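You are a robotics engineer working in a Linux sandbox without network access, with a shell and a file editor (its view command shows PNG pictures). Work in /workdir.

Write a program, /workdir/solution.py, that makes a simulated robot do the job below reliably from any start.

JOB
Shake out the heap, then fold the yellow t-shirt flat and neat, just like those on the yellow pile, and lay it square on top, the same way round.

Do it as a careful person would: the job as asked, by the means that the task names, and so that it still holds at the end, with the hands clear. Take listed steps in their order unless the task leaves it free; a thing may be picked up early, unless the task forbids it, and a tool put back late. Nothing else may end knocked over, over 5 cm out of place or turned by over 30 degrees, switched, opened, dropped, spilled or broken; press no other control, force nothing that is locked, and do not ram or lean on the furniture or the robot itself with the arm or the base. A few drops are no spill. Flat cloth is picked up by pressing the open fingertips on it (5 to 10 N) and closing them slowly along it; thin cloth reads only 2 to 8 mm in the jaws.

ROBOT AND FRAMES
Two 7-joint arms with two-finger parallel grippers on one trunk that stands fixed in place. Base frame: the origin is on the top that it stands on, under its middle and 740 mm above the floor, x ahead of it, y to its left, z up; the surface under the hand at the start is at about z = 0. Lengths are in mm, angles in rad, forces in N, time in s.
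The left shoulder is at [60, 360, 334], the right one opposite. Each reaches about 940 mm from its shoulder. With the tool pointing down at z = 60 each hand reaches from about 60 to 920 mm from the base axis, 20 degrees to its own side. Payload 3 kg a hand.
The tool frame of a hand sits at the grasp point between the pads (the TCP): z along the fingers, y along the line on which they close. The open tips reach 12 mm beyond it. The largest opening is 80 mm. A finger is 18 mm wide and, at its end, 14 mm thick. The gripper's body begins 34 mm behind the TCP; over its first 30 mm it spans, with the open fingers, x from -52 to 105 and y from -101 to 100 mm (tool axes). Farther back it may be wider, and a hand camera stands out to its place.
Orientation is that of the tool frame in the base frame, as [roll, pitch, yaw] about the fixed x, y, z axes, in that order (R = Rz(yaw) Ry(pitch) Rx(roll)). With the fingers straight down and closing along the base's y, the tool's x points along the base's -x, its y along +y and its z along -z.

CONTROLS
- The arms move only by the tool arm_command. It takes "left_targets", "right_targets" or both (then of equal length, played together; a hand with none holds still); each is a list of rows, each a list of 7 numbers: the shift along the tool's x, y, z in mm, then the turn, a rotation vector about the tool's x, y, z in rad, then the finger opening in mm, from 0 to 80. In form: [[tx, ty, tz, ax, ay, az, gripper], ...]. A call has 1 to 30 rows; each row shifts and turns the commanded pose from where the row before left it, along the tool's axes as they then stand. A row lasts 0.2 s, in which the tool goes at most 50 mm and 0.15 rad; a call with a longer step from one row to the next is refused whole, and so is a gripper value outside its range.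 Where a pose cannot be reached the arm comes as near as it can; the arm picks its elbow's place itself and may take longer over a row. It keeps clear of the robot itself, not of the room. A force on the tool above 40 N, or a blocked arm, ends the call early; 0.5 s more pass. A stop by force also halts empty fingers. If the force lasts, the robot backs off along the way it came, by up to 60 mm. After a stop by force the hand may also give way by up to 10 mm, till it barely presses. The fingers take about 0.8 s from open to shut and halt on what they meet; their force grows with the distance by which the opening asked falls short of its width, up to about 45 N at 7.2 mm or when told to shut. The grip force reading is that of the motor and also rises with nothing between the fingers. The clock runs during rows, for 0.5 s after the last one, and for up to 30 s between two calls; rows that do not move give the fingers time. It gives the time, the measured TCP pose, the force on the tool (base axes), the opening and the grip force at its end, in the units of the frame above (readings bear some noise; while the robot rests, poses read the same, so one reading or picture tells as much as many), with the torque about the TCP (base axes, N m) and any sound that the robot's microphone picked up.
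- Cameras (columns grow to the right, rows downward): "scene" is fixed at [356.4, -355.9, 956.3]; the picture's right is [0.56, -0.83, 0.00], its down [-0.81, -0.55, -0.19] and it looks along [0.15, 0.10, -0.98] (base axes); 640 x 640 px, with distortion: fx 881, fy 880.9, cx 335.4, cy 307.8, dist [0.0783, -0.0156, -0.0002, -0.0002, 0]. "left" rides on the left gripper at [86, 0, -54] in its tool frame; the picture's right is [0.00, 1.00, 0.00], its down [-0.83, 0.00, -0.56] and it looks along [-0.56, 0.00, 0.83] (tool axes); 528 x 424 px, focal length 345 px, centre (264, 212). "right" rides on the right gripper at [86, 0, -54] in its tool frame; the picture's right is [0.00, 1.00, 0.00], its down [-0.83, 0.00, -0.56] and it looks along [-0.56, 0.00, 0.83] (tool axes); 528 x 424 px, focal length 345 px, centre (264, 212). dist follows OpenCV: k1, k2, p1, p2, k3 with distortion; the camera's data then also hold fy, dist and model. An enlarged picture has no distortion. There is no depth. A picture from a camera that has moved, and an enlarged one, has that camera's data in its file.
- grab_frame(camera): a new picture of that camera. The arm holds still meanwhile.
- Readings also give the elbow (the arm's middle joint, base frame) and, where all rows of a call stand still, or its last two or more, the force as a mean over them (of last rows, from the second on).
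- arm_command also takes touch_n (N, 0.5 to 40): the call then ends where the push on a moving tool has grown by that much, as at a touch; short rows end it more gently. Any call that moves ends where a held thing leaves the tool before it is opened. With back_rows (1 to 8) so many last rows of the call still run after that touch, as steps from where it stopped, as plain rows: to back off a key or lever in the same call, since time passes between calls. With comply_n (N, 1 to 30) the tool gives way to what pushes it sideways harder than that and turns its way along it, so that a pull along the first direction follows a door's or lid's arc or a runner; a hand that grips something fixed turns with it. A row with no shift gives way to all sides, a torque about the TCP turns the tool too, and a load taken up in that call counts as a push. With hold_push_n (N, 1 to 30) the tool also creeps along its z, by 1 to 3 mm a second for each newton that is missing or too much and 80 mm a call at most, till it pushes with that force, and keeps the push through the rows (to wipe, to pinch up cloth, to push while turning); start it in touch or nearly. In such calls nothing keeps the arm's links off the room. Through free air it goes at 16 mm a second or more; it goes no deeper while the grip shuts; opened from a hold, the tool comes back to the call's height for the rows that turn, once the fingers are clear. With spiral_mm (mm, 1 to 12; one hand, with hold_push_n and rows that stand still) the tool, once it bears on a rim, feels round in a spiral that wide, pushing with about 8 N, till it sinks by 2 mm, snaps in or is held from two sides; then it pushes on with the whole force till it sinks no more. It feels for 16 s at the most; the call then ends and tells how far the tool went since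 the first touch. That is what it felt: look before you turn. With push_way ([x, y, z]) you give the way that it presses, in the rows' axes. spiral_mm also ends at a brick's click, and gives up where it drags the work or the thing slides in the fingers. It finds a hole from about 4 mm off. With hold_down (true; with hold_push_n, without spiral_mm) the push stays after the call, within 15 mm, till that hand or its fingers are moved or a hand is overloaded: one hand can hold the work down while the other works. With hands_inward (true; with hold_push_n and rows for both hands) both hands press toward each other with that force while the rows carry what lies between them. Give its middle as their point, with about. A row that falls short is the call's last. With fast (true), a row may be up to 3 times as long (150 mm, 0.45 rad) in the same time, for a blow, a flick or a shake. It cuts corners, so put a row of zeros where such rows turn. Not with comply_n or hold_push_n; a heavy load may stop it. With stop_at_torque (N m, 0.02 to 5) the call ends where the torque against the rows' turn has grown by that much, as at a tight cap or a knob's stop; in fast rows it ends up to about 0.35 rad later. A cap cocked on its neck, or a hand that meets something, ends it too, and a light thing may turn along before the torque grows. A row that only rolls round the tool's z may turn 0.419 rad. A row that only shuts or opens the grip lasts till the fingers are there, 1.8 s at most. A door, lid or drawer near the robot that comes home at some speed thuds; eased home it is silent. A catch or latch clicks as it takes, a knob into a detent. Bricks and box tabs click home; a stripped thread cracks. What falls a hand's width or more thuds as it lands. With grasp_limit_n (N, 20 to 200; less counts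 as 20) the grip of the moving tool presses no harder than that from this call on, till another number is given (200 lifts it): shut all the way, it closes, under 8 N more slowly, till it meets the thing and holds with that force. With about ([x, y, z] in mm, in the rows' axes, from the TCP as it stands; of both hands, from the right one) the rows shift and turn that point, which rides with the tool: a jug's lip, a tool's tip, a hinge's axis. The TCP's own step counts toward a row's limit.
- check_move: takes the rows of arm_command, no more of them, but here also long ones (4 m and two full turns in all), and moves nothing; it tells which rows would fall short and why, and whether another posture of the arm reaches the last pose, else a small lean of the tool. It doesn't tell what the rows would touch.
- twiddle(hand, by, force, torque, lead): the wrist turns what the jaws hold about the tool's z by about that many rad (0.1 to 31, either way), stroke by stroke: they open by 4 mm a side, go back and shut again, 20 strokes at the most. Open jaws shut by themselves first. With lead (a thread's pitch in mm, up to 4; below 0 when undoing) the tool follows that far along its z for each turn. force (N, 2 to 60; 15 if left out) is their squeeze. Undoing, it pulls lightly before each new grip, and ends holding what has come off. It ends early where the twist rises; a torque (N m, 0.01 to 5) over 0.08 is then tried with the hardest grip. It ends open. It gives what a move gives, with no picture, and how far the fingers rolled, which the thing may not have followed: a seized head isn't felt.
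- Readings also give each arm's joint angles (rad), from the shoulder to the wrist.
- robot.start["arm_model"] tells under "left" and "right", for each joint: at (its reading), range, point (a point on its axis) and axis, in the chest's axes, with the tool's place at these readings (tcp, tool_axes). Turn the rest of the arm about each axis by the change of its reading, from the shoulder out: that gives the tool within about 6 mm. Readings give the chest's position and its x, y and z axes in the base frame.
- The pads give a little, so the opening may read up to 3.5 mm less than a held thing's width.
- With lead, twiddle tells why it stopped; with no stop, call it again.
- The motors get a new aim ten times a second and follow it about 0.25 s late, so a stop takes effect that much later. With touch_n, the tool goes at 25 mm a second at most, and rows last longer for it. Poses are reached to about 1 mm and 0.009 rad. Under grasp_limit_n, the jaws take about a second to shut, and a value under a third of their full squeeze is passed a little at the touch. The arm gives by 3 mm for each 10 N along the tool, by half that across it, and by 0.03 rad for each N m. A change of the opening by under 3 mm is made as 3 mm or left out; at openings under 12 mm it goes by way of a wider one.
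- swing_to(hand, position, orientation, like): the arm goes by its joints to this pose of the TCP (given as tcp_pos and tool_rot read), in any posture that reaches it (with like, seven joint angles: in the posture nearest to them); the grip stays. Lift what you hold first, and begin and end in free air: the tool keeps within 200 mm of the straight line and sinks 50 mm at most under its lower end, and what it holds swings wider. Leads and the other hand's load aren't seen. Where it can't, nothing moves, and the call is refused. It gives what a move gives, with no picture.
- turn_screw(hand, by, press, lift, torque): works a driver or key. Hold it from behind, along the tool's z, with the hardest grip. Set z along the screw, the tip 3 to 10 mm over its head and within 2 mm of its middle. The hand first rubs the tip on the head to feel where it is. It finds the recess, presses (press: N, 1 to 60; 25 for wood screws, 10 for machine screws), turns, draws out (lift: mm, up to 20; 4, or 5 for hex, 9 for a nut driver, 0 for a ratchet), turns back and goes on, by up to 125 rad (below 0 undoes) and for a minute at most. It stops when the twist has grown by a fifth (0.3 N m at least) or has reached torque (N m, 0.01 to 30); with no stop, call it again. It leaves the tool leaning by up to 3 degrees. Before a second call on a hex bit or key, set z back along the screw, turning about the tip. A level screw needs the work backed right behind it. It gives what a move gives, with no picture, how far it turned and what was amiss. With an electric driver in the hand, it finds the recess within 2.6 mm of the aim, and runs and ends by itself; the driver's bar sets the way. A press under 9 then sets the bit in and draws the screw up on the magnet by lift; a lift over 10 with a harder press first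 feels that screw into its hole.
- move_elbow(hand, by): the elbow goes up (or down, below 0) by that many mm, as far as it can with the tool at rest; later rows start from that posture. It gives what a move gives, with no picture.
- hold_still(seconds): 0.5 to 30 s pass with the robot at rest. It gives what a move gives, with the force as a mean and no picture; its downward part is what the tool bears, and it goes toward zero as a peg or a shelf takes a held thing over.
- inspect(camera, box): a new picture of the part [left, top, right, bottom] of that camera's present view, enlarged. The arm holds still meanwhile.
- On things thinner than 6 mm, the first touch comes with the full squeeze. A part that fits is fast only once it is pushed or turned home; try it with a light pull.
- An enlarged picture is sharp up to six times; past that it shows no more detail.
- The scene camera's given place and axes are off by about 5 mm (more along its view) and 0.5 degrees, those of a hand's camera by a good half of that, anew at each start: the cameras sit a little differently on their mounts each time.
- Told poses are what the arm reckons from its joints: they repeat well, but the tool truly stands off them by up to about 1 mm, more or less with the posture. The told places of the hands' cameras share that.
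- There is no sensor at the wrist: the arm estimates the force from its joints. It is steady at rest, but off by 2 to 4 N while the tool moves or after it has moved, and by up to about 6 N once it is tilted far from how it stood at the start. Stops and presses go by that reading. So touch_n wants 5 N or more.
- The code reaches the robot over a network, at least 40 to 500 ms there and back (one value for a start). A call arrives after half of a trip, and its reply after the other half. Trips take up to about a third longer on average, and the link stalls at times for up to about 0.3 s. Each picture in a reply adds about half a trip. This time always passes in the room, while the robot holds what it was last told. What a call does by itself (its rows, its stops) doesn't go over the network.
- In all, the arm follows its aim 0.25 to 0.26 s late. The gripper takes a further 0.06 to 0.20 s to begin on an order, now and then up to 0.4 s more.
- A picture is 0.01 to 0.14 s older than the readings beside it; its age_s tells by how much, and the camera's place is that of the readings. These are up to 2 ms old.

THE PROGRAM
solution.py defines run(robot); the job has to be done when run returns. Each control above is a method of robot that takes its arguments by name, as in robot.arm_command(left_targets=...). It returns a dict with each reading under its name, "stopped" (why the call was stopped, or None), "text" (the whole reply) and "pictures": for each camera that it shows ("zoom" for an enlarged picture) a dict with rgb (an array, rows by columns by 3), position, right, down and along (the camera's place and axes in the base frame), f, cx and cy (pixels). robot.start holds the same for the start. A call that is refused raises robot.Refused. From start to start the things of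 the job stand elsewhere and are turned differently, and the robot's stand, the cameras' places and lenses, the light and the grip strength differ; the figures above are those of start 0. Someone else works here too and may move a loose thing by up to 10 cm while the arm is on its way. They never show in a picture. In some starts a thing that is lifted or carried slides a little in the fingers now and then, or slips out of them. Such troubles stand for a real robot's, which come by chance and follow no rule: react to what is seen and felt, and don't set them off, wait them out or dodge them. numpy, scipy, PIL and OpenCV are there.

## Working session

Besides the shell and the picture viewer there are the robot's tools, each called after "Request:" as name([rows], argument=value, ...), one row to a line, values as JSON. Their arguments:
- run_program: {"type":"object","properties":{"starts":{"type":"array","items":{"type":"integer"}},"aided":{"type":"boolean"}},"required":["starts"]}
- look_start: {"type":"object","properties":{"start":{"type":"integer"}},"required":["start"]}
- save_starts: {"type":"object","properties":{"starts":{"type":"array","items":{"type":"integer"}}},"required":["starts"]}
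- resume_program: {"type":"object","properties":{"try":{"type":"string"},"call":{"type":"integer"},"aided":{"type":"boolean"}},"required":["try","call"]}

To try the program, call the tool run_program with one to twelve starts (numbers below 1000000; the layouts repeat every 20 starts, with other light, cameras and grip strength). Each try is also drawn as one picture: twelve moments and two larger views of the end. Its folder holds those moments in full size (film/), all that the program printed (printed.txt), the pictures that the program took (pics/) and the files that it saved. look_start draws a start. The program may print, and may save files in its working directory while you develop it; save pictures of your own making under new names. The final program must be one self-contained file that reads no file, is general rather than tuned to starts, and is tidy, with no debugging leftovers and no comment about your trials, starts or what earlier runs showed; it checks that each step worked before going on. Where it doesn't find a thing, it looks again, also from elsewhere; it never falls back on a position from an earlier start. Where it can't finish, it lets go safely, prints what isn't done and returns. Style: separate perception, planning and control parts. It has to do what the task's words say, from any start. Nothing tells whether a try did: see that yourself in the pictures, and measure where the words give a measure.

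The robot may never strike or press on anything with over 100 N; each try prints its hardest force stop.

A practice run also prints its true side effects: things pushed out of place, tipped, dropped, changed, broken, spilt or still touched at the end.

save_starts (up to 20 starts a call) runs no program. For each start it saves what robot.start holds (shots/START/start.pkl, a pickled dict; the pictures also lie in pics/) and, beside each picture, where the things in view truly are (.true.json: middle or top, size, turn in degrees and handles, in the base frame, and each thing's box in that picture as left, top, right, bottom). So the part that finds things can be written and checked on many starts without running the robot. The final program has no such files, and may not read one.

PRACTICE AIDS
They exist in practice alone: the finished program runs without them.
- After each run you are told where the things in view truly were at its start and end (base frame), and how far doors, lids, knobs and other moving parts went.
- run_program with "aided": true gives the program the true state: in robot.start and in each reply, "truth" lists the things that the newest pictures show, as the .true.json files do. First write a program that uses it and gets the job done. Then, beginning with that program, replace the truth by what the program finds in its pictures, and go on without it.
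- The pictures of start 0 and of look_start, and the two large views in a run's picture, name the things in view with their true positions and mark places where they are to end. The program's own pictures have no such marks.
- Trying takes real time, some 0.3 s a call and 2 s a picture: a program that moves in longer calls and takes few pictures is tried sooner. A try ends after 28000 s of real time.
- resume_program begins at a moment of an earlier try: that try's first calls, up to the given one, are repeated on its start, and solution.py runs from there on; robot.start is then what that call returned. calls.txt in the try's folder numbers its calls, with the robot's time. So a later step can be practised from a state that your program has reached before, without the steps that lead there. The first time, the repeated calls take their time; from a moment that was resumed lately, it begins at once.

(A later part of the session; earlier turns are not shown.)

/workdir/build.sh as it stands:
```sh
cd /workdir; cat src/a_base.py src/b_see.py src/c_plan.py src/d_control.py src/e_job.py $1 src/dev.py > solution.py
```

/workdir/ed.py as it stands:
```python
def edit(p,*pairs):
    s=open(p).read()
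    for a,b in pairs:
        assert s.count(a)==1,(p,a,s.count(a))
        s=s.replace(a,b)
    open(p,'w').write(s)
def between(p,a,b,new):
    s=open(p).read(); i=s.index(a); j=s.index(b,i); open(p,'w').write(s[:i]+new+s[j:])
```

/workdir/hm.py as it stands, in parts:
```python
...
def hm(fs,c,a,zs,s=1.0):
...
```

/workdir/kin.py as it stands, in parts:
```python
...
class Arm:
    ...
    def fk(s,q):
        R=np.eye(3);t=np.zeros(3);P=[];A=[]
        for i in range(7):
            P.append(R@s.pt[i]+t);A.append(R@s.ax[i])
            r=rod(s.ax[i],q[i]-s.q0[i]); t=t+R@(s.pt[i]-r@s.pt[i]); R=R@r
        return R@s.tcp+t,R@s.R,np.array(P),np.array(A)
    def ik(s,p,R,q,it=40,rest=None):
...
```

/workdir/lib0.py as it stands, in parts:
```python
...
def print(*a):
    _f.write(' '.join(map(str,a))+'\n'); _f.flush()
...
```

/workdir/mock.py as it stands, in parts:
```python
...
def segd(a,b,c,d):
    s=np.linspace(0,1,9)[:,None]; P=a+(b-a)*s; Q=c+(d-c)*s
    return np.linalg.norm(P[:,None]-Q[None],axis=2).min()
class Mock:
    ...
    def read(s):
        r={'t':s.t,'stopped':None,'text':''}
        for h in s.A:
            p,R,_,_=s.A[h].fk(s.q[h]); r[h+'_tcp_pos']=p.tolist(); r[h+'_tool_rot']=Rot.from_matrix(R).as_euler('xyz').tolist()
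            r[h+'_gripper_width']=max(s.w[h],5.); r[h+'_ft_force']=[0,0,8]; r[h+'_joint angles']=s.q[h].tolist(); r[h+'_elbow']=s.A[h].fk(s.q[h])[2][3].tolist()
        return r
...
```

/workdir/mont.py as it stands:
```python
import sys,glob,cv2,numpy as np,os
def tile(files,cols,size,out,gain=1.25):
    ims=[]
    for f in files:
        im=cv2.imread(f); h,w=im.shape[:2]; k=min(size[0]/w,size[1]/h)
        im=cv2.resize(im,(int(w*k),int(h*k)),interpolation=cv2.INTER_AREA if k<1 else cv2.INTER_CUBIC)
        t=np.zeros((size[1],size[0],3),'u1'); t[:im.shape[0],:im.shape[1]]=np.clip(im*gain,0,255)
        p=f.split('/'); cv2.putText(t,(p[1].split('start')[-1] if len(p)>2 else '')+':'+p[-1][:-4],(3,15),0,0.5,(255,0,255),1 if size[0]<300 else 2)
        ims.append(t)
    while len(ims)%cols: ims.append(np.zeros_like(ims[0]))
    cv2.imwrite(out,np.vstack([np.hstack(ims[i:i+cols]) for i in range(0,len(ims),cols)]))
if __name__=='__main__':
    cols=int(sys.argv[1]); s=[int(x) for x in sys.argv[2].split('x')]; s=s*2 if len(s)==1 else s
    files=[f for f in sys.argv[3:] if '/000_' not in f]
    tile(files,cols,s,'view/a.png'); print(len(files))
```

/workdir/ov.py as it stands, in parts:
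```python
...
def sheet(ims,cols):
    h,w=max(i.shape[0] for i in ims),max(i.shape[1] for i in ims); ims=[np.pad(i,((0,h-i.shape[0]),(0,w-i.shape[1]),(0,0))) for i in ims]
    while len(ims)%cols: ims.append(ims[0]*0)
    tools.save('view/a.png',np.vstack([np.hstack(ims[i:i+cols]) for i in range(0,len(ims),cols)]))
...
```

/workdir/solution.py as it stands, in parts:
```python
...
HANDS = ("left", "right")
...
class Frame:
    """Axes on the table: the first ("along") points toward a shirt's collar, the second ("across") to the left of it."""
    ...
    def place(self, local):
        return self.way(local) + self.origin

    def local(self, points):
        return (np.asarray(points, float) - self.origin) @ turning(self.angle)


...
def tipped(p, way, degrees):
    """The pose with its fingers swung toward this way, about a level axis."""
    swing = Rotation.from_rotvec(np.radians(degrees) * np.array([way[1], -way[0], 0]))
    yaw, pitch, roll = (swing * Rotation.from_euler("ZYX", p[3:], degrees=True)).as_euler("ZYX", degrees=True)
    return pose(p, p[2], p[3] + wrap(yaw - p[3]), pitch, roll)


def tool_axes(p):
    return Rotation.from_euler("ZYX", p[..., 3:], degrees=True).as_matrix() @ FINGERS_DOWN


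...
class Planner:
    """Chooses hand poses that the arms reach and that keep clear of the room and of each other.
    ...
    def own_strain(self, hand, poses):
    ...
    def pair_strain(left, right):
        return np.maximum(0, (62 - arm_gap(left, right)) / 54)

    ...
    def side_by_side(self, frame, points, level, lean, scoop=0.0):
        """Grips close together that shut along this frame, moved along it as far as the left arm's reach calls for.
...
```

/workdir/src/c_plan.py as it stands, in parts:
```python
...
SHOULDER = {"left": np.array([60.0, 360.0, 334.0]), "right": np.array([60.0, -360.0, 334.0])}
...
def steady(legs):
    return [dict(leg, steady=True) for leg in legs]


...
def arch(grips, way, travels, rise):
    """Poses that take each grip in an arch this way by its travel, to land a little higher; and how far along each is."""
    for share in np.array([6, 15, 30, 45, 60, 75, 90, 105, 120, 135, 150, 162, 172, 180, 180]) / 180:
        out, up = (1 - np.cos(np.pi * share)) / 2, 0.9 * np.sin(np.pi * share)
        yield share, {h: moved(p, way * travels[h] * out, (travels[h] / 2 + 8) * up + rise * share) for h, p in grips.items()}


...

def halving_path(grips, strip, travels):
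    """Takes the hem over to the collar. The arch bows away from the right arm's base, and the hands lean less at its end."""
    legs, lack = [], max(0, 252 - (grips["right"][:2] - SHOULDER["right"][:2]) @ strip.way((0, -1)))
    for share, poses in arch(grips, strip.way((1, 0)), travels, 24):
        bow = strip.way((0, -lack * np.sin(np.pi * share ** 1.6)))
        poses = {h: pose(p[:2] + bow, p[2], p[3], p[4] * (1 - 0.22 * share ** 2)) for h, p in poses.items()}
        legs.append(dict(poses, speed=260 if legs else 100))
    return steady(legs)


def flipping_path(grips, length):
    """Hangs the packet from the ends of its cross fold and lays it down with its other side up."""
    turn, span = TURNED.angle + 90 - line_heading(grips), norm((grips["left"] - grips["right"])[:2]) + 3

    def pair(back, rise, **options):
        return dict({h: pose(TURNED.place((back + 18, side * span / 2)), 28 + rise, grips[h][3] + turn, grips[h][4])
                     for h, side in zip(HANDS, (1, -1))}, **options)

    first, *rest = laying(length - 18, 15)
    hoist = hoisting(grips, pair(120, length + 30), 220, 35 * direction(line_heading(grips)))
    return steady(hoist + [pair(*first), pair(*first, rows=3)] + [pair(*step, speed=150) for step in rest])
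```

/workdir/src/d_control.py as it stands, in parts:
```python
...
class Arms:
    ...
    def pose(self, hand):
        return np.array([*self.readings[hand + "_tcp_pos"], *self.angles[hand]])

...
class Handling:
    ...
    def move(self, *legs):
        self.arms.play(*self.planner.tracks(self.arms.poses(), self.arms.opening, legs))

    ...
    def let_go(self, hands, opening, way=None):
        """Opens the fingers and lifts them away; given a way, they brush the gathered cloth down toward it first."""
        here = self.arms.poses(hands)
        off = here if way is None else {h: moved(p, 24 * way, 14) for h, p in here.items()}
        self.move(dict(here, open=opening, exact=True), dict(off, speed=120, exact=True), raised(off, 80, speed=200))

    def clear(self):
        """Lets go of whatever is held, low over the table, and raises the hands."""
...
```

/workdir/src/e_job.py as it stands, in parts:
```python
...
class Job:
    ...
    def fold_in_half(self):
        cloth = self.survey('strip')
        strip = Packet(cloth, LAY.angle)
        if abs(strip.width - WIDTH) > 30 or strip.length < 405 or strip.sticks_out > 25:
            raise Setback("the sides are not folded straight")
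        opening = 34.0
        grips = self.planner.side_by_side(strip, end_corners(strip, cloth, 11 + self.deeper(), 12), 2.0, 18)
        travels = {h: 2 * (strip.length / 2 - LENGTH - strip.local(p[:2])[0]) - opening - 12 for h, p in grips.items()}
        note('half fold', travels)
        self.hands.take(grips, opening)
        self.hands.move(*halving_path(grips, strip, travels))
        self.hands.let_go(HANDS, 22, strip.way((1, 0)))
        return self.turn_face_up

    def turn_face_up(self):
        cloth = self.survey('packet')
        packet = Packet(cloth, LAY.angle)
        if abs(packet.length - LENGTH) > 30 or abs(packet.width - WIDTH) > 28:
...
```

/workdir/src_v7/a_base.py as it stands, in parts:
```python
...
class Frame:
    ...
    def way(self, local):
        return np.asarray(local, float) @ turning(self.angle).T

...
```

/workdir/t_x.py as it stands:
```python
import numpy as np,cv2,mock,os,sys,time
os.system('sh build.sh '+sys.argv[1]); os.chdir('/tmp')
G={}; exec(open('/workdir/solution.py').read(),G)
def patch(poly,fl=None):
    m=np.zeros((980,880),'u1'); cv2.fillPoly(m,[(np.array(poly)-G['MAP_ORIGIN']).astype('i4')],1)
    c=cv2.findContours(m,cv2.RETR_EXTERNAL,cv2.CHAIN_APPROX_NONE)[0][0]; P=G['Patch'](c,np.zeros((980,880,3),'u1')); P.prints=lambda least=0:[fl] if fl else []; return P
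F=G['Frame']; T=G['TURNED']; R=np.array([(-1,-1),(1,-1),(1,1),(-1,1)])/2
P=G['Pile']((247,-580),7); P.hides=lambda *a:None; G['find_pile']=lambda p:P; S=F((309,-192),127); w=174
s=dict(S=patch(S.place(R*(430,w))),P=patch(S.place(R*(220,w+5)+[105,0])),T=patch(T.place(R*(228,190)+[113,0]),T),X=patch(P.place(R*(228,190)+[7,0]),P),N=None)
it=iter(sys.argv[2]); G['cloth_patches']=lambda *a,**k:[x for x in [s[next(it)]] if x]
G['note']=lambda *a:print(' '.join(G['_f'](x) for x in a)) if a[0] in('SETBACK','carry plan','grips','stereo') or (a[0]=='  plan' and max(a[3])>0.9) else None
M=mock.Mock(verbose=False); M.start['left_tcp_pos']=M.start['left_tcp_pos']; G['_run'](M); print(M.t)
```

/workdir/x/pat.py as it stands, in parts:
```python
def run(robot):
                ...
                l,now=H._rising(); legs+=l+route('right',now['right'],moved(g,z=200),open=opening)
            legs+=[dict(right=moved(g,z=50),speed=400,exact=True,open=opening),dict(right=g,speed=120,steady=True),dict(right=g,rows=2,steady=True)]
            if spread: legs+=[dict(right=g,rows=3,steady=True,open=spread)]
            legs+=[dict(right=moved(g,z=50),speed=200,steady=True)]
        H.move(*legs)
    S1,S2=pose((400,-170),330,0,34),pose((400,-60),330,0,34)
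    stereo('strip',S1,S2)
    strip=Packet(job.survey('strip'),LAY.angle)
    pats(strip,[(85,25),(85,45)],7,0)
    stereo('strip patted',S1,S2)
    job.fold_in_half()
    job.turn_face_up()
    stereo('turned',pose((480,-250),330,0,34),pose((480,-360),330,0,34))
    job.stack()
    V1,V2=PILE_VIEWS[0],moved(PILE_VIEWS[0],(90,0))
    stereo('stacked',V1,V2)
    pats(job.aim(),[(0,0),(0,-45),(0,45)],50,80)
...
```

View /workdir/view/a.png

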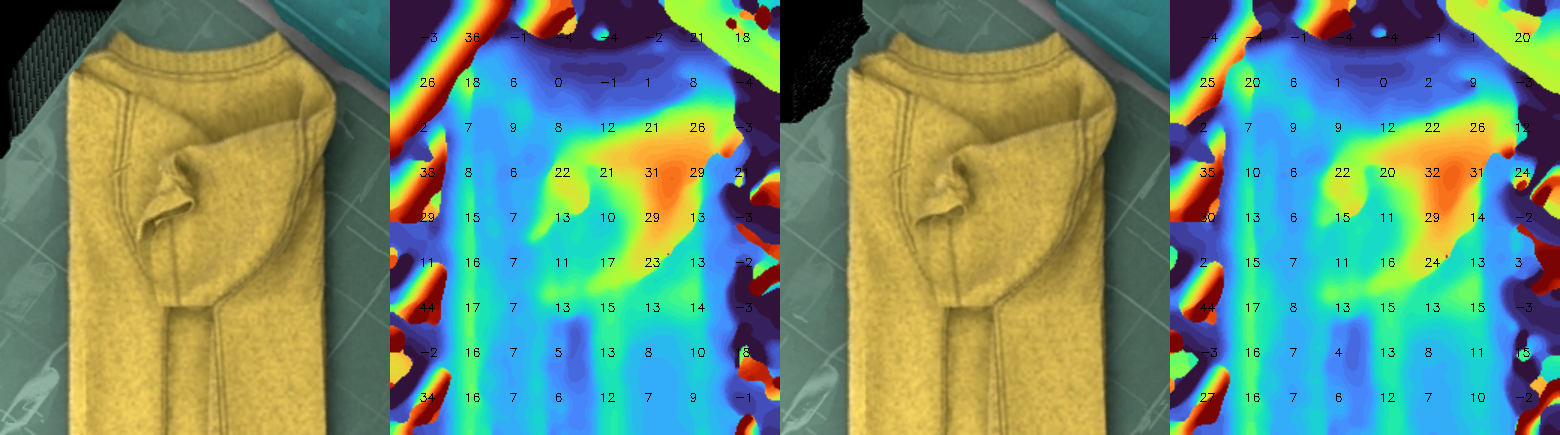

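```bash
cd /workdir && cat > e1.py <<'EOF'
from ed import *
between('src/c_plan.py','def halving_path','def flipping_path','''def halving_path(grips, strip, travels):
    """Takes the hem over to the collar. Both hands bow and lean away from the right arm's base as they pass it."""
    legs, lack = [], max(0, 245 - (grips["right"][:2] - SHOULDER["right"][:2]) @ strip.way((0, -1)))
    for share, poses in arch(grips, strip.way((1, 0)), travels, 24):
        away = np.sin(np.pi * share ** 1.6)
        leans = dict(left=5 * share ** 2 - 10 * away, right=10 * away)
        legs.append(dict({h: pose(p[:2] + strip.way((0, -lack * away)), p[2], p[3], p[4] + leans[h]) for h, p in poses.items()},
                         speed=260 if legs else 100))
    return steady(legs)


''')
edit('x/pat.py',("[(85,25),(85,45)]","[(120,-50),(115,15)]"))
EOF
python3 e1.py; python3 t_back.py 4 | grep -v SWING | grep -B1 -A1 "plan 1[56] "; python3 t_x.py x/pat.py SSPT | grep -v SWING
```

```text
grips {left:[490 -304 16.78 -131 -22 0.00] right:[370 -396 16.48 37 18.00 0.00]}
  plan 15 strain [0.00 0.59 0.82 0.60 0.00 0.00 1.09] at 10 lean [0.00 0.00]
BAD  t=16.6 15 {'l': ([285, -31, 41], 'err 0', 'mar 0.52 j4', 'own 265', 'q3 0.2'), 'r': ([164, -121, 40], 'err 0', 'mar 0.10 j4', 'own 93', 'q3 0.4')} gap (11, 12, 2, 4) jump 0.19
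--
  plan 18 strain [0.00 0.75 0.13 0.36 0.00 0.00 0.70] at 17 lean [10.08 5.92]
  plan 15 strain [0.00 0.69 0.03 0.68 0.00 0.00 1.16] at 10 lean [0.00 0.00]
BAD  t=16.6 15 {'l': ([331, -80, 41], 'err 0', 'mar 0.52 j2', 'own 308', 'q3 0.1'), 'r': ([210, -153, 40], 'err 0', 'mar 0.09 j4', 'own 92', 'q3 0.3')} gap (11, 11, 2, 4) jump 0.17
--
  plan 18 strain [0.00 0.61 1.09 0.15 0.00 0.00 0.33] at 16 lean [6.97 4.48]
  plan 15 strain [0.00 0.53 1.45 1.26 0.00 0.00 0.94] at 2 lean [0.00 0.00]
SETBACK no room for the arms
--
  plan 18 strain [0.00 0.70 0.66 0.25 0.00 0.00 0.67] at 17 lean [7.15 8.94]
  plan 15 strain [0.00 0.63 0.73 0.24 0.00 0.00 1.15] at 10 lean [0.00 0.00]
BAD  t=16.6 15 {'l': ([314, -44, 41], 'err 0', 'mar 0.54 j2', 'own 291', 'q3 0.1'), 'r': ([201, -121, 40], 'err 0', 'mar 0.15 j4', 'own 101', 'q3 0.3')} gap (4, 12, 2, 4) jump 0.18
stereo strip
stereo strip patted
grips {left:[490 -304 16.78 -131 -22 0.00] right:[370 -396 16.48 37 18.00 0.00]}
  plan 15 strain [0.00 0.59 0.82 0.60 0.00 0.00 1.09] at 10 lean [0.00 0.00]
BAD  t=26.8 15 {'l': ([285, -31, 41], 'err 0', 'mar 0.52 j4', 'own 265', 'q3 0.2'), 'r': ([164, -121, 40], 'err 0', 'mar 0.10 j4', 'own 93', 'q3 0.4')} gap (11, 12, 2, 4) jump 0.19
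BAD  t=28.3 5 {'l': ([271, -12, 135], 'err 0', 'mar 0.36 j4', 'own 238', 'q3 0.1'), 'r': ([149, -101, 134], 'err 0', 'mar 0.10 j4', 'own 104', 'q3 0.4')} gap (9, 2, 2, 4) jump 0.23
grips {left:[366 -139 23 -143 -22 -6.00] right:[246 -229 23 37 22 6.00]}
stereo turned
carry plan 0.80 -29 [336 -347 23 -60 21 9.00] [166 -593 71 -74 18.95 27]
grips {right:[336 -347 23 -60 21 9.00]}
stereo stacked
stereo patted
stereo patted more
103.59999999999998
```

```bash
cd /workdir && cat > t_k4.py <<'EOF'
import numpy as np,os,kin,mock
os.system('sh build.sh'); os.chdir('/tmp'); exec(open('/workdir/solution.py').read())
note=lambda *a:None
P=Planner()
def hp(grips,strip,travels,bl,br,el,er,tgt,tl,tr):
    legs,lack=[],max(0,tgt-(grips["right"][:2]-SHOULDER["right"][:2])@strip.way((0,-1)))
    for share,poses in arch(grips,strip.way((1,0)),travels,24):
        away=np.sin(np.pi*share**1.6); leans=dict(left=el*share**2-bl*away,right=er*share**2+br*away); tips=dict(left=tl*share,right=tr*share)
        legs.append({h:tipped(pose(p[:2]+strip.way((0,-lack*away)),p[2],p[3],p[4]+leans[h]),strip.way((-1,0)),tips[h]) for h,p in poses.items()})
    return legs
def caps(h,q):
    A={'left':kin.L,'right':kin.Rr}[h]; p,R,Pt,Ax=A.fk(q); z=R[:,2]; sh=SHOULDER[h]
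    up=Ax[2]; fo=Ax[4]; w=Pt[4]
    return [(sh-[0,0,333],sh-[0,0,50],60),(sh-60*Ax[1],sh+60*Ax[1],60),(sh+96*up,sh+246*up,60),(Pt[3]-60*Ax[3],Pt[3]+60*Ax[3],60),
      (w-310*fo,w-210*fo,60),(w-200*fo-80*Ax[5]*SG[h],w-60*fo-80*Ax[5]*SG[h],28),(w-75*Ax[5]*SG[h],w+10*Ax[5]*SG[h],50),(p-267*z,p-127*z,42),(p-62*z-65*R[:,1],p-62*z+65*R[:,1],36),(p-56*z,p-56*z+82*R[:,0],24)]
SG={'left':1,'right':1}
def ev(legs,grips):
    q={'left':np.array([.8,1.1,.2,1.2,.2,.6,-1.8]),'right':np.array([0,.1,-.1,2.8,-.4,.4,-.4])}; pair=own=1e9; q4=0
    for l in [grips]+legs:
        for h,A in(('left',kin.L),('right',kin.Rr)): q[h]=A.ik(l[h][:3],tool_axes(l[h]),q[h],25)[0]
        C={h:caps(h,q[h]) for h in HANDS}; d=lambda a,b:mock.segd(a[0],a[1],b[0],b[1])-a[2]-b[2]
        pair=min(pair,min(d(a,b) for a in C['left'][4:] for b in C['right'][3:])); own=min(own,min(d(a,b) for a in C['right'][:3] for b in C['right'][5:])); q4=max(q4,q['right'][3])
    l,r=(P.own_strain(h,np.array([x[h] for x in legs])) for h in HANDS)
    return 'pair%4.0f own%4.0f q4 %.2f M%.1f Lr%.1f Rr%.1f'%(pair,own,q4,0.7*P.pair_strain(l[1],r[1]).max(),l[0][:,2].max(),r[0][:,2].max())
if __name__=='__main__':
  for v in [(0,0,5,-4,252,0,0),(10,10,5,0,245,0,0),(10,5,5,-2,250,0,0),(14,6,3,0,250,0,0),(10,6,5,0,250,15,0),(10,6,5,0,250,25,0),(5,3,5,-3,250,25,15),(5,0,5,-4,250,30,25),(10,6,5,0,250,-15,0)]:
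    out=[]
    for o,a,w in(((309,-192),127,174),((317,-200),130,180),((330,-190),125,160)):
        S=Frame(o,a); g=P.side_by_side(S,{h:S.place((-203,s*(w/2-12))) for h,s in zip(HANDS,(-1,1))},2,18)
        t={h:2*(215-220-S.local(p[:2])[0])-46 for h,p in g.items()}
        out.append(ev(hp(g,S,t,*v),g))
    print(v,*out,sep=' | ')
EOF
python3 - <<'EOF'
import kin,numpy as np
for A in(kin.L,kin.Rr):
    p,R,P,Ax=A.fk(A.q0); print(P.round(),Ax.round(2),np.cross((P[6]-P[4])/88,R[:,2]).round(2))
EOF
python3 t_k4.py
```

```text
[[ 60. 360. 334.]
 [ 60. 360. 334.]
 [200. 265. 601.]
 [257. 225. 557.]
 [574.   6. 477.]
 [574.   6. 477.]
 [646. -44. 370.]] [[ 0.    0.   -1.  ]
 [ 0.56  0.83  0.  ]
 [-0.44  0.3  -0.84]
 [ 0.57  0.82 -0.01]
 [-0.75  0.52  0.4 ]
 [ 0.57  0.82 -0.  ]
 [ 0.    0.    1.  ]] [0.57 0.82 0.  ]
[[  60. -360.  334.]
 [  60. -360.  334.]
 [ -45. -286.  623.]
 [  18. -327.  656.]
 [ 308. -524.  479.]
 [ 308. -524.  479.]
 [ 381. -573.  372.]] [[ 0.    0.    1.  ]
 [ 0.58  0.81  0.  ]
 [-0.33  0.24  0.91]
 [ 0.56  0.83 -0.01]
 [ 0.64 -0.44 -0.63]
 [ 0.56  0.83  0.  ]
 [ 0.    0.   -1.  ]] [0.57 0.83 0.  ]
(0, 0, 5, -4, 252, 0, 0) | pair -39 own  98 q4 2.98 M0.6 Lr0.6 Rr1.2 | pair -30 own  92 q4 3.01 M0.4 Lr1.2 Rr1.2 | pair -44 own 104 q4 2.97 M0.7 Lr0.5 Rr0.7
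(10, 10, 5, 0, 245, 0, 0) | pair -53 own 109 q4 2.94 M1.1 Lr0.9 Rr0.0 | pair -46 own 106 q4 2.97 M1.0 Lr1.4 Rr0.0 | pair -55 own 123 q4 2.88 M1.1 Lr0.8 Rr0.0
(10, 5, 5, -2, 250, 0, 0) | pair -46 own 105 q4 2.96 M1.0 Lr1.0 Rr0.1 | pair -37 own  99 q4 2.99 M0.9 Lr1.4 Rr0.0 | pair -50 own 114 q4 2.91 M1.1 Lr0.8 Rr0.0
(14, 6, 3, 0, 250, 0, 0) | pair -52 own 109 q4 2.94 M1.1 Lr1.1 Rr0.0 | pair -44 own 105 q4 2.97 M1.0 Lr1.6 Rr0.0 | pair -56 own 117 q4 2.88 M1.2 Lr1.0 Rr0.0
(10, 6, 5, 0, 250, 15, 0) | pair -46 own 109 q4 2.94 M1.4 Lr0.9 Rr0.0 | pair -41 own 105 q4 2.97 M1.4 Lr1.7 Rr0.0 | pair -60 own 117 q4 2.88 M1.6 Lr1.1 Rr0.0
(10, 6, 5, 0, 250, 25, 0) | pair -24 own 109 q4 2.94 M1.2 Lr1.8 Rr0.0 | pair -18 own 105 q4 2.97 M1.1 Lr1.8 Rr0.0 | pair -36 own 117 q4 2.88 M1.3 Lr1.8 Rr0.0
(5, 3, 5, -3, 250, 25, 15) | pair -42 own 108 q4 2.93 M1.5 Lr1.8 Rr0.3 | pair -37 own 108 q4 2.93 M1.4 Lr1.8 Rr0.6 | pair -55 own 111 q4 2.92 M1.6 Lr1.8 Rr0.3
(5, 0, 5, -4, 250, 30, 25) | pair -29 own 103 q4 2.97 M1.5 Lr2.5 Rr0.5 | pair -24 own 103 q4 2.97 M1.4 Lr2.5 Rr0.5 | pair -42 own 107 q4 2.96 M1.4 Lr2.5 Rr0.4
(10, 6, 5, 0, 250, -15, 0) | pair -53 own 109 q4 2.94 M1.2 Lr0.6 Rr0.0 | pair -45 own 105 q4 2.97 M1.1 Lr1.2 Rr0.0 | pair -66 own 117 q4 2.88 M1.4 Lr1.0 Rr0.0
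```

```bash
cd /workdir && grep -ho "row [0-9]*: [^;]*;" runs/*/log.txt | sed 's/row [0-9]*: //' | sort | uniq -c; grep -h "would meet" runs/02*/log.txt | cut -c1-330; sed -i "s/up=Ax\[2\]; fo=Ax\[4\]/up=-Ax[2]*SG[h]; fo=-Ax[4]*SG[h]/; s/SG={'left':1,'right':1}/SG={'left':1,'right':-1}/" t_k4.py; python3 t_k4.py
```

```text
      3 joint 1 at its end (1 is at the shoulder);
      2 joint 2 at its end (1 is at the shoulder);
      4 joint 2, 4 at its end (1 is at the shoulder);
      1 joint 3, 4 at its end (1 is at the shoulder);
     30 the arm would meet the other arm;
     15 the arm would meet the robot's body;
 #87 t=277.8/2112  l[503 -285 57] w33.8 F[0, 0, 0] q3=0.4 e[286 136 407] r[370 -388 47] w34.4 F[0, 0, 0] q3=0.6 e[193 -394 630]  left hand out of reach, approached as far as the arm can: row 17 (row 17: the arm would meet the other arm; short by 11.0 mm and 0.035 rad)
 #100 t=309.8/2212  l[513 -303 36] w34.0 F[-2, 0, 1] q3=0.6 e[310 155 379] r[382 -403 38] w33.8 F[-2, -2, -3] q3=-0.1 e[207 -347 625] stopped in row 16 (left hand): the arm was blocked (arm near the other arm); the commanded pose is now the mea left hand out of reach, approached as far as the arm can: row 16 (row 16: the arm wou
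 #50 t=331.3/180  l[486 -324 55] w0.0 F[0, 0, 2] q3=0.5 e[291 139 398] r[381 -408 83] w0.0 F[0, 1, 2] q3=1.0 e[192 -457 617]  right hand out of reach, approached as far as the arm can: row 6 (row 6: the arm would meet the other arm; short by 32.0 mm and 0.0 rad)
 #60 t=351.8/208  l[479 -329 64] w0.0 F[1, 1, 1] q3=0.7 e[315 160 374] r[392 -387 90] w0.0 F[0, -1, 0] q3=-1.7 e[192 -621 480]  left hand out of reach, approached as far as the arm can: row 1 (row 1: the arm would meet the other arm; short by 32.0 mm and 0.035 rad)
 #70 t=370.7/231  l[486 -326 56] w0.0 F[0, -1, 0] q3=0.4 e[276 126 407] r[374 -413 103] w0.0 F[-1, 1, 4] q3=0.2 e[157 -366 646]  right hand out of reach, approached as far as the arm can: row 5 (row 5: the arm would meet the other arm; short by 21.0 mm and 0.0 rad)
 #19 t=260.8/296  l[282 -33 60] w3.5 F[-1, 0, 1] q3=0.7 e[229 266 597] r[184 -121 78] w3.6 F[0, 1, 3] q3=1.5 e[222 -402 614]  right hand out of reach, approached as far as the arm can: row 13 (row 13: the arm would meet the robot's body; short by 17.0 mm and 0.0 rad)
(0, 0, 5, -4, 252, 0, 0) | pair -39 own 105 q4 2.98 M0.6 Lr0.6 Rr1.2 | pair -30 own  94 q4 3.01 M0.4 Lr1.2 Rr1.2 | pair -44 own 107 q4 2.97 M0.7 Lr0.5 Rr0.7
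(10, 10, 5, 0, 245, 0, 0) | pair -53 own 114 q4 2.94 M1.1 Lr0.9 Rr0.0 | pair -46 own 108 q4 2.97 M1.0 Lr1.4 Rr0.0 | pair -55 own 123 q4 2.88 M1.1 Lr0.8 Rr0.0
(10, 5, 5, -2, 250, 0, 0) | pair -46 own 111 q4 2.96 M1.0 Lr1.0 Rr0.1 | pair -37 own 101 q4 2.99 M0.9 Lr1.4 Rr0.0 | pair -50 own 115 q4 2.91 M1.1 Lr0.8 Rr0.0
(14, 6, 3, 0, 250, 0, 0) | pair -52 own 113 q4 2.94 M1.1 Lr1.1 Rr0.0 | pair -44 own 108 q4 2.97 M1.0 Lr1.6 Rr0.0 | pair -56 own 117 q4 2.88 M1.2 Lr1.0 Rr0.0
(10, 6, 5, 0, 250, 15, 0) | pair -46 own 113 q4 2.94 M1.4 Lr0.9 Rr0.0 | pair -41 own 108 q4 2.97 M1.4 Lr1.7 Rr0.0 | pair -60 own 117 q4 2.88 M1.6 Lr1.1 Rr0.0
(10, 6, 5, 0, 250, 25, 0) | pair -24 own 113 q4 2.94 M1.2 Lr1.8 Rr0.0 | pair -18 own 108 q4 2.97 M1.1 Lr1.8 Rr0.0 | pair -36 own 117 q4 2.88 M1.3 Lr1.8 Rr0.0
(5, 3, 5, -3, 250, 25, 15) | pair -42 own 105 q4 2.93 M1.5 Lr1.8 Rr0.3 | pair -37 own  87 q4 2.93 M1.4 Lr1.8 Rr0.6 | pair -55 own 111 q4 2.92 M1.6 Lr1.8 Rr0.3
(5, 0, 5, -4, 250, 30, 25) | pair -29 own 102 q4 2.97 M1.5 Lr2.5 Rr0.5 | pair -24 own  93 q4 2.97 M1.4 Lr2.5 Rr0.5 | pair -42 own 105 q4 2.96 M1.4 Lr2.5 Rr0.4
(10, 6, 5, 0, 250, -15, 0) | pair -53 own 113 q4 2.94 M1.2 Lr0.6 Rr0.0 | pair -45 own 108 q4 2.97 M1.1 Lr1.2 Rr0.0 | pair -66 own 117 q4 2.88 M1.4 Lr1.0 Rr0.0
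```

```bash
cd /workdir && grep -H "robot's body" runs/*/log.txt | sed 's/F\[[^]]*\]//g; s/out of reach, approached as far as the arm can//; s/the arm would meet the robot.s body/BODY/g' | cut -c1-260; python3 mont.py 2 800x800 runs/025_start42/film/11*.png runs/025_start42/film/10*.png
```

```text
runs/009_start1/log.txt: #81 t=235.6/1612  r[236 -136 66] w59.8  q3=1.3  right hand : row 15 (row 15: BODY; short by 9.0 mm and 0.035 rad)
runs/009_start1/log.txt: #82 t=236.9/1613  l[400 300 460] w39.6  q3=-0.4 r[236 -136 66] w39.8  q3=1.3  right hand : row 2 (row 2: BODY; short by 40.0 mm and 0.0 rad)
runs/013_start0/log.txt: #27 t=52.7/70  l[426 -246 212] w80.0  q3=0.9 r[323 -382 187] w80.0  q3=-1.1  right hand : row 1 (row 1: BODY; short by 33.0 mm and 0.0 rad)
runs/013_start0/log.txt: #28 t=53.7/71  l[392 -202 194] w80.0  q3=0.9 r[323 -382 187] w80.0  q3=-1.1  right hand : row 1 (row 1: BODY; short by 66.0 mm and 0.0 rad)
runs/013_start0/log.txt: #29 t=54.8/72  l[366 -168 216] w80.0  q3=1.0 r[323 -382 187] w80.0  q3=-1.1  right hand : row 1 (row 1: BODY; short by 69.0 mm and 0.0 rad)
runs/013_start0/log.txt:{stopped:None text:right hand would fall short: row 1, 2, 3 (row 1: BODY; short by 99.0 mm and 0.0 rad; another posture of the arm reaches the last pose) right hand would fall short:row 1, 2, 3 (row 1: BODY; short by 99.0 mm and 0.0 rad
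runs/013_start0/log.txt:right hand would fall short: row 1, 2 (row 1: BODY; short by 99.0 mm and 0.0 rad; another posture of the arm reaches the last pose) left hand would fall short:row 2 (row 2: the arm would meet the other arm; short by 9.0 mm and 0.0 rad; 
runs/015_start6/log.txt: #122 t=341.2/2200  l[255 30 55] w5.8  q3=0.9 e[235 292 601] r[119 -123 56] w3.0  q3=2.0 e[-18.90 -246 630]  right hand : row 17 (row 17: BODY; short by 6.0 mm and 0.017 rad)
runs/016_start1/log.txt: #37 t=95.1/97  r[248 -570 195] w0.0  q3=-1.1 e[-208 -415 513]  right hand : row 1 (row 1: BODY; short by 12.0 mm and 0.017 rad)
runs/016_start1/log.txt: #45 t=118.6/122  r[248 -568 196] w0.0  q3=-1.1 e[-210 -415 510]  right hand : row 1 (row 1: BODY; short by 12.0 mm and 0.017 rad)
runs/016_start1/log.txt: #53 t=133.8/137  r[246 -600 154] w0.0  q3=-1.2 e[-129 -408 596]  right hand : row 1 (row 1: BODY; short by 18.0 mm and 0.035 rad)
runs/016_start1/log.txt: #62 t=158.6/163  r[246 -600 152] w0.0  q3=-1.2 e[-128 -409 596]  right hand : row 1 (row 1: BODY; short by 6.0 mm and 0.017 rad)
runs/025_start42/log.txt: #19 t=260.8/296  l[282 -33 60] w3.5  q3=0.7 e[229 266 597] r[184 -121 78] w3.6  q3=1.5 e[222 -402 614]  right hand : row 13 (row 13: BODY; short by 17.0 mm and 0.0 rad)
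2
```

View /workdir/runs/025_start42/film.png

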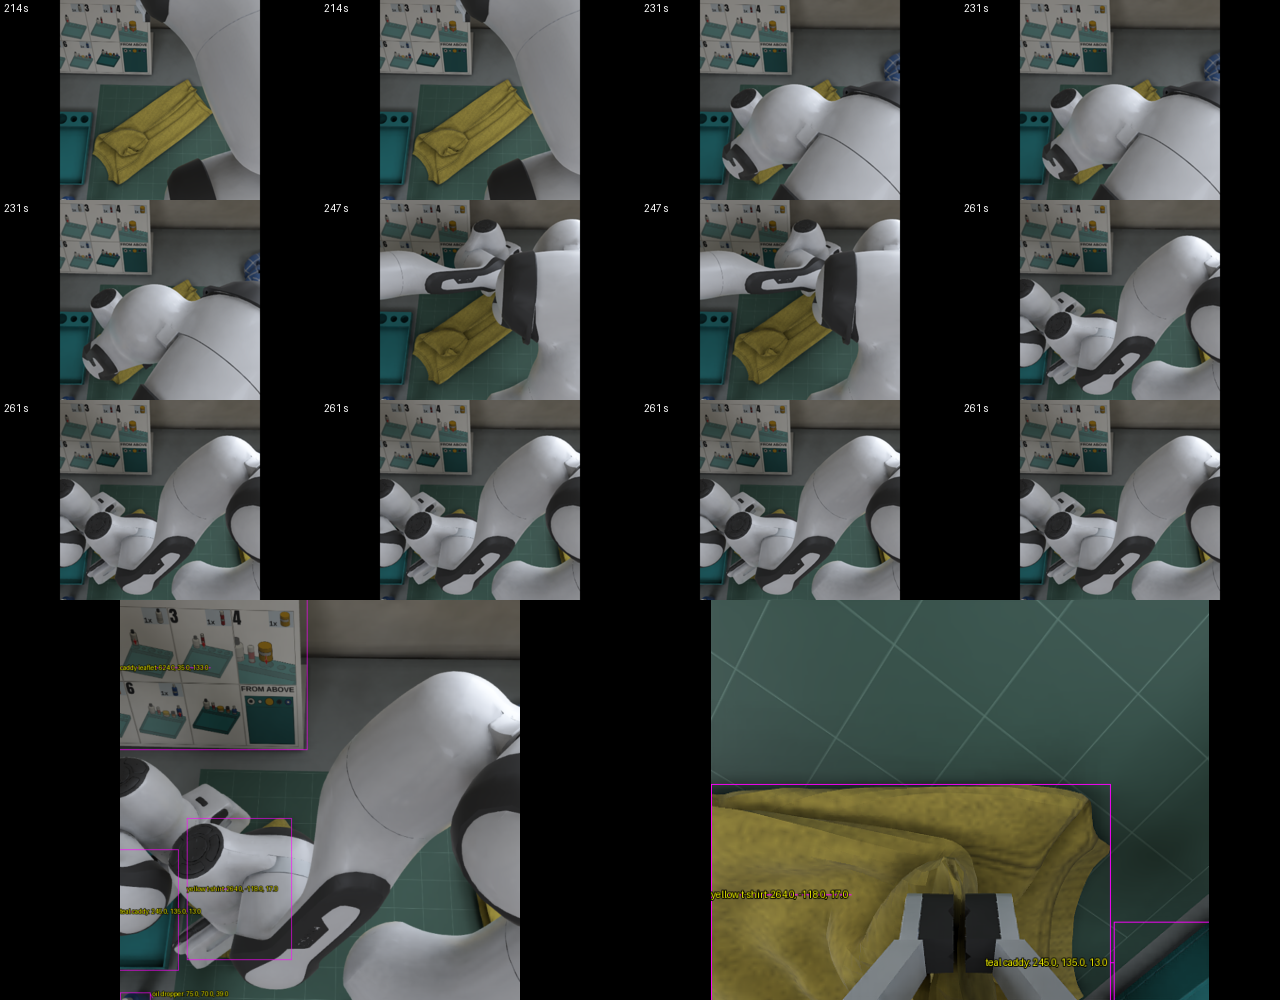

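```bash
cd /workdir && cat > e1.py <<'EOF'
from ed import *
edit('src/c_plan.py',("max(0, 245 - (grips","max(0, 250 - (grips"),("away = np.sin(np.pi * share ** 1.6)","away = np.sin(np.pi * share ** 2)"),
("leans = dict(left=5 * share ** 2 - 10 * away, right=10 * away)","leans = dict(left=5 * share ** 2 - 9 * away, right=7 * away - share ** 2)"))
edit('src/e_job.py',('''        self.hands.move(*halving_path(grips, strip, travels))
        self.hands.let_go(HANDS, 22, strip.way((1, 0)))
''','''        try:
            self.hands.move(*halving_path(grips, strip, travels))
            self.hands.let_go(HANDS, 22, strip.way((1, 0)))
        except Setback as e:
            note('SOFT', str(e))
            self.hands.clear()
'''))
EOF
python3 e1.py; python3 t_back.py 4 | grep -v SWING | grep -B1 -A1 "plan 1[56] "; python3 t_x.py x/pat.py SSPT | grep -v SWING
```

```text
grips {left:[490 -304 16.78 -131 -22 0.00] right:[370 -396 16.48 37 18.00 0.00]}
  plan 15 strain [0.00 0.59 0.57 0.67 0.00 0.00 1.06] at 10 lean [0.00 0.00]
BAD  t=18.1 5 {'l': ([271, -12, 135], 'err 0', 'mar 0.36 j4', 'own 238', 'q3 0.1'), 'r': ([149, -101, 134], 'err 0', 'mar 0.09 j4', 'own 103', 'q3 0.4')} gap (10, 1, 2, 4) jump 0.25
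--
  plan 18 strain [0.00 0.75 0.13 0.36 0.00 0.00 0.70] at 17 lean [10.08 5.92]
  plan 15 strain [0.00 0.69 0.00 0.75 0.00 0.00 1.15] at 10 lean [0.00 0.00]
  plan 6 strain [0.00 0.00 0.00 0.75 0.00 0.00 0.80] at 2 lean [4.68 4.78]
--
  plan 18 strain [0.00 0.61 1.09 0.15 0.00 0.00 0.33] at 16 lean [6.97 4.48]
  plan 15 strain [0.00 0.53 1.08 1.33 0.00 0.00 0.90] at 13 lean [0.00 0.00]
grips {left:[359 -142 23 -139 -22 -6.00] right:[233 -252 23 41 22 6.00]}
--
  plan 18 strain [0.00 0.70 0.66 0.25 0.00 0.00 0.67] at 17 lean [7.15 8.94]
  plan 15 strain [0.00 0.63 0.54 0.31 0.00 0.00 1.13] at 10 lean [0.00 0.00]
BAD  t=16.6 15 {'l': ([314, -44, 41], 'err 0', 'mar 0.54 j2', 'own 291', 'q3 0.1'), 'r': ([201, -121, 40], 'err 0', 'mar 0.14 j4', 'own 94', 'q3 0.3')} gap (6, 13, 2, 4) jump 0.18
stereo strip
stereo strip patted
grips {left:[490 -304 16.78 -131 -22 0.00] right:[370 -396 16.48 37 18.00 0.00]}
  plan 15 strain [0.00 0.59 0.57 0.67 0.00 0.00 1.06] at 10 lean [0.00 0.00]
BAD  t=28.3 5 {'l': ([271, -12, 135], 'err 0', 'mar 0.36 j4', 'own 238', 'q3 0.1'), 'r': ([149, -101, 134], 'err 0', 'mar 0.09 j4', 'own 103', 'q3 0.4')} gap (10, 1, 2, 4) jump 0.25
grips {left:[366 -139 23 -143 -22 -6.00] right:[246 -229 23 37 22 6.00]}
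stereo turned
carry plan 0.80 -29 [336 -347 23 -60 21 9.00] [166 -593 71 -74 18.95 27]
grips {right:[336 -347 23 -60 21 9.00]}
stereo stacked
stereo patted
stereo patted more
103.59999999999998
```

Request:
resume_program(try="020_start42", call=69, aided=true)

```text
start 42: the program ran to its end; ended at 371 s after 61 calls; force stops 0; side effects: none; picture: runs/026_start42/film.png
truly, at the start (base frame, mm): yellow t-shirt middle [311.0, -352.0, 32.0], its own corners (two of the hem, then the upper outer ends) [[315.0, -431.0, 1.0], [306.0, -359.0, 1.0], [409.0, -303.0, 1.0], [234.0, -407.0, 1.0]], the middle of its top edge [333.0, -268.0, 5.0], 20% lying open; caddy leaflet middle [624.0, 35.0, 133.0], turned -90.0 degrees; checked cloth middle [545.0, -605.0, 18.0], its own corners [[558.0, -573.0, 1.0], [453.0, -569.0, 37.0], [486.0, -541.0, 25.0], [600.0, -737.0, 6.0]], 30% lying open; folded yellow t-shirt middle [252.0, -580.0, 31.0], turned -83.0 degrees; folded yellow t-shirt middle [263.0, -571.0, 10.0], turned -86.0 degrees
truly, at the end (base frame, mm): yellow t-shirt middle [266.0, -583.0, 55.0], its own corners (two of the hem, then the upper outer ends) [[370.0, -557.0, 39.0], [352.0, -624.0, 46.0], [313.0, -537.0, 58.0], [357.0, -574.0, 54.0]], the middle of its top edge [374.0, -563.0, 53.0], 27% lying open; folded yellow t-shirt middle [252.0, -580.0, 31.0], turned -83.0 degrees; folded yellow t-shirt middle [263.0, -571.0, 10.0], turned -86.0 degrees; caddy leaflet middle [624.0, 35.0, 133.0], turned -90.0 degrees; checked cloth middle [545.0, -605.0, 18.0], its own corners [[558.0, -573.0, 1.0], [453.0, -569.0, 37.0], [486.0, -541.0, 25.0], [600.0, -737.0, 6.0]], 30% lying open
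```

```bash
cd /workdir; grep -v "^  plan" runs/026*/log.txt | sed 's/TRUE right .*\] \([0-9.]* [0-9]*\) box.*/TOP \1/' | cut -c1-200; ls runs/026*/pics/*.png | sed 's/.*\///' | xargs
```

```text
14:13:33
 #1 t=216.2/2  r[249 -549 379] w80.0 F[1, 2, 2] q3=-0.3 e[-60 -360 638] 
 #2 TOP 0.50 37
pile [[[247 -580] 6.85 0.95]]
 #3 t=220.3/9  r[401 -171 330] w80.0 F[-1, 1, 1] q3=0.2 e[97 -337 658] 
 #4 TOP 0.50 37
 #5 t=221.9/11  r[400 -60 331] w80.0 F[-1, 0, 2] q3=0.3 e[136 -313 648] 
 #6 TOP 0.50 37
stereo strip
 #7 t=224.4/15  r[430 -241 498] w80.0 F[0, 1, 2] q3=0.1 e[97 -348 658] 
 #8 TOP 0.50 37
look strip 73416
packet [308 -192] 127 size 429 175 out 7.12 full 0.98
 #9 t=230.5/46  r[227 -105 72] w0.0 F[-1, 0, 3] q3=0.5 e[116 -288 648] 
 #10 t=233.2/52  r[402 -171 330] w79.7 F[0, 1, 2] q3=0.2 e[98 -336 658] 
 #11 TOP 0.50 29
 #12 t=234.9/55  r[400 -60 330] w79.7 F[1, 0, 0] q3=0.3 e[137 -312 648] 
 #13 TOP 0.50 29
stereo strip patted
 #14 t=236.6/57  r[431 -241 500] w79.7 F[-1, 2, 2] q3=0.1 e[97 -347 658] 
 #15 TOP 0.50 29
look strip 73433
packet [308 -192] 126 size 429 175 out 5.85 full 0.98
half fold {left:334 right:328}
grips {left:[485 -305 16.78 -132 -22 0.00] right:[374 -383 16.48 36 18.00 0.00]}
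 #16 t=244.3/72  l[488 -301 21] w34.1 F[0, 0, 2] q3=0.2 e[271 113 368] r[374 -380 22] w33.5 F[-1, 1, 3] q3=-0.1 e[223 -358 617] 
 #17 t=246.0/85 PUSH l[487 -303 18.50] w34.1 F[-1, 1, 5] q3=0.2 e[270 112 365] r[373 -380 19.00] w33.5 F[0, 0, 6] q3=-0.1 e[226 -358 616] 
 #18 t=252.4/126 PUSH l[487 -304 18.60] w5.5 F[0, 0, 7] q3=0.2 e[271 112 363] r[373 -380 19.40] w6.8 F[-1, 1, 7] q3=-0.1 e[225 -358 616] 
 #19 t=256.5/152  l[286 -36 38] w3.5 F[0, -2, 4] q3=0.7 e[249 259 580] r[181 -118 42] w6.5 F[-1, 0, 3] q3=0.4 e[134 -265 638] 
 #20 t=264.1/206  l[272 -16.40 132] w22.5 F[1, 0, 0] q3=1.4 e[177 326 637] r[167 -100 136] w22.5 F[1, 0, 2] q3=0.5 e[27 -336 658] 
 #21 t=269.1/213  l[479 229 421] w80.0 F[0, 0, -2] q3=2.4 e[74 485 636] r[431 -242 498] w80.0 F[-1, 1, 2] q3=-0.1 e[98 -354 658] 
 #22 t=274.1/218 swing_to l[480 230 420] w80.0 F[2, -1, 1] q3=0.0 e[22 371 658] r[431 -242 498] w80.0 F[-1, 1, 2] q3=-0.1 e[98 -354 658] 
 #23 TOP 0.26 41
look packet 37870
packet [253 -113] 125 size 223 177 out 3.69 full 0.96
grips {left:[368 -148 23 -145 -22 -6.00] right:[250 -229 23 35 22 6.00]}
 #24 t=282.4/234  l[370 -148 29] w50.1 F[2, -1, 2] q3=0.6 e[300 216 502] r[251 -228 29] w50.1 F[0, 2, 2] q3=0.1 e[170 -291 634] 
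 #25 t=284.0/248 PUSH l[367 -148 22] w50.1 F[0, 1, 2] q3=0.6 e[301 214 499] r[250 -228 24] w50.1 F[2, 1, 2] q3=0.1 e[176 -287 630] 
 #26 t=285.7/261 PUSH l[366 -149 19.00] w50.1 F[1, 1, 8] q3=0.6 e[301 212 497] r[248 -229 19.70] w50.1 F[2, 2, 5] q3=0.1 e[181 -285 628] 
 #27 t=291.9/339 PUSH l[366 -150 21] w8.7 F[-1, 1, 9] q3=0.6 e[300 212 498] r[249 -229 23] w6.8 F[-2, -1, 9] q3=0.1 e[177 -286 630] 
 #28 t=298.6/406  l[451 -191 180] w7.2 F[4, -3, 1] q3=0.3 e[212 211 582] r[524 -317 180] w6.1 F[0, 1, 4] q3=-0.3 e[139 -349 651] 
 #29 t=301.4/428  l[300 -281 30] w7.5 F[4, -1, 2] q3=-0.0 e[162 96 498] r[372 -406 30] w6.1 F[-1, 0, 6] q3=-0.4 e[222 -353 617] 
 #30 t=304.4/444  l[279 -293 123] w26.5 F[1, 0, 3] q3=-0.3 e[109 112 541] r[351 -418 123] w26.1 F[-1, 1, 1] q3=-0.5 e[86 -391 658] 
 #31 t=309.9/449  l[480 231 420] w80.0 F[2, -2, 1] q3=-0.1 e[24 382 658] r[481 -251 329] w80.0 F[0, 1, 2] q3=0.1 e[153 -342 647] 
 #32 TOP 0.29 39
 #33 t=311.6/452  r[480 -361 330] w80.0 F[1, 2, 1] q3=-0.0 e[143 -360 650] 
 #34 TOP 0.29 39
stereo turned
 #35 t=313.2/455  r[251 -550 380] w80.0 F[2, 2, 0] q3=-0.3 e[-56 -356 639] 
 #36 TOP 0.29 39
pile [[[248 -580] 6.90 0.95]]
 #37 t=316.5/460  r[430 -239 500] w80.0 F[-1, 0, 1] q3=0.2 e[97 -344 658] 
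 #38 TOP 0.29 39
look turned 43014
packet [406 -308] 28 size 238 192 out 10.64 full 0.94
flower [8.14 8.37] 5.19
carry plan 0.80 -29 [318 -358 23 -62 21 9.00] [162 -593 71 -74 18.95 27]
grips {right:[318 -358 23 -62 21 9.00]}
 #39 t=320.4/467  r[316 -361 29] w60.1 F[-1, -1, 2] q3=0.1 e[195 -366 631] 
 #40 t=322.0/477 PUSH r[316 -359 24] w60.1 F[-1, -1, 2] q3=0.1 e[202 -365 628] 
 #41 t=323.7/488 PUSH r[316 -357 21] w59.9 F[0, 0, 7] q3=0.1 e[207 -365 626] 
 #42 t=326.3/507 PUSH r[316 -356 18.20] w3.8 F[-2, 1, 9] q3=0.1 e[211 -365 624] 
 #43 t=333.1/545  r[346 -571 209] w3.6 F[-3, -1, 3] q3=-0.3 e[35 -375 659] 
 #44 t=335.9/564  r[161 -593 72] w3.6 F[-1, 0, 3] q3=-0.7 e[86 -444 648] 
 #45 t=338.6/576  r[138 -596 167] w25.7 F[-1, 1, 3] q3=-0.7 e[-19.30 -354 651] 
 #46 t=342.4/578  r[250 -550 379] w80.0 F[0, 1, 1] q3=-0.1 e[-37 -316 643] 
 #47 TOP 0.27 85
 #48 t=344.1/581  r[340 -550 379] w80.0 F[1, 2, 2] q3=-0.0 e[38 -351 660] 
 #49 TOP 0.27 85
stereo stacked
 #50 t=351.1/614  r[248 -538 66] w80.0 F[0, 2, 5] q3=-0.2 e[132 -436 644] 
 #51 t=352.3/624  r[250 -538 114] w80.0 F[-1, 0, 2] q3=-0.3 e[79 -401 657] 
 #52 t=355.2/628  r[251 -551 380] w80.0 F[0, 1, 3] q3=-0.1 e[-43 -330 643] 
 #53 TOP 0.27 78
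 #54 t=356.9/631  r[341 -549 380] w80.0 F[0, 2, 2] q3=-0.1 e[36 -359 660] 
 #55 TOP 0.27 78
stereo patted
 #56 t=363.9/663  r[298 -576 67] w0.0 F[-3, 2, 14] q3=-0.3 e[145 -426 642] 
 #57 t=366.7/685  r[302 -603 111] w0.0 F[-1, -1, 3] q3=-0.3 e[97 -409 655] 
 #58 t=369.4/688  r[251 -551 380] w79.6 F[0, 1, 3] q3=-0.2 e[-51 -347 641] 
 #59 TOP 0.27 77
 #60 t=371.1/691  r[340 -550 380] w79.6 F[0, 0, 2] q3=-0.2 e[31 -369 659] 
 #61 TOP 0.27 77
stereo patted more
096_right.png 098_right.png 100_right.png 102_right.png 104_right.png 108_right.png 110_right.png 112_right.png 122_right.png 133_right.png 135_right.png 137_right.png 140_right.png 150_right.png 152_right.png 157_right.png 159_right.png 163_right.png 165_right.png
```

```bash
cd /workdir && python3 - <<'EOF'
from hm import *
d='runs/026_start42/pics/'
ims=[]
for a,b,c,h,z in (('108','110',(255,-120),127,-4),('133','135',(406,-308),28,-4),('150','152',(248,-580),7,38),('157','159',(248,-580),7,38),('163','165',(248,-580),7,38)): ims+=hm([d+a+'_right.png',d+b+'_right.png'],c,h,np.arange(z,z+49,1.))
sheet(ims,4)
EOF
```

```text
(no output)
```

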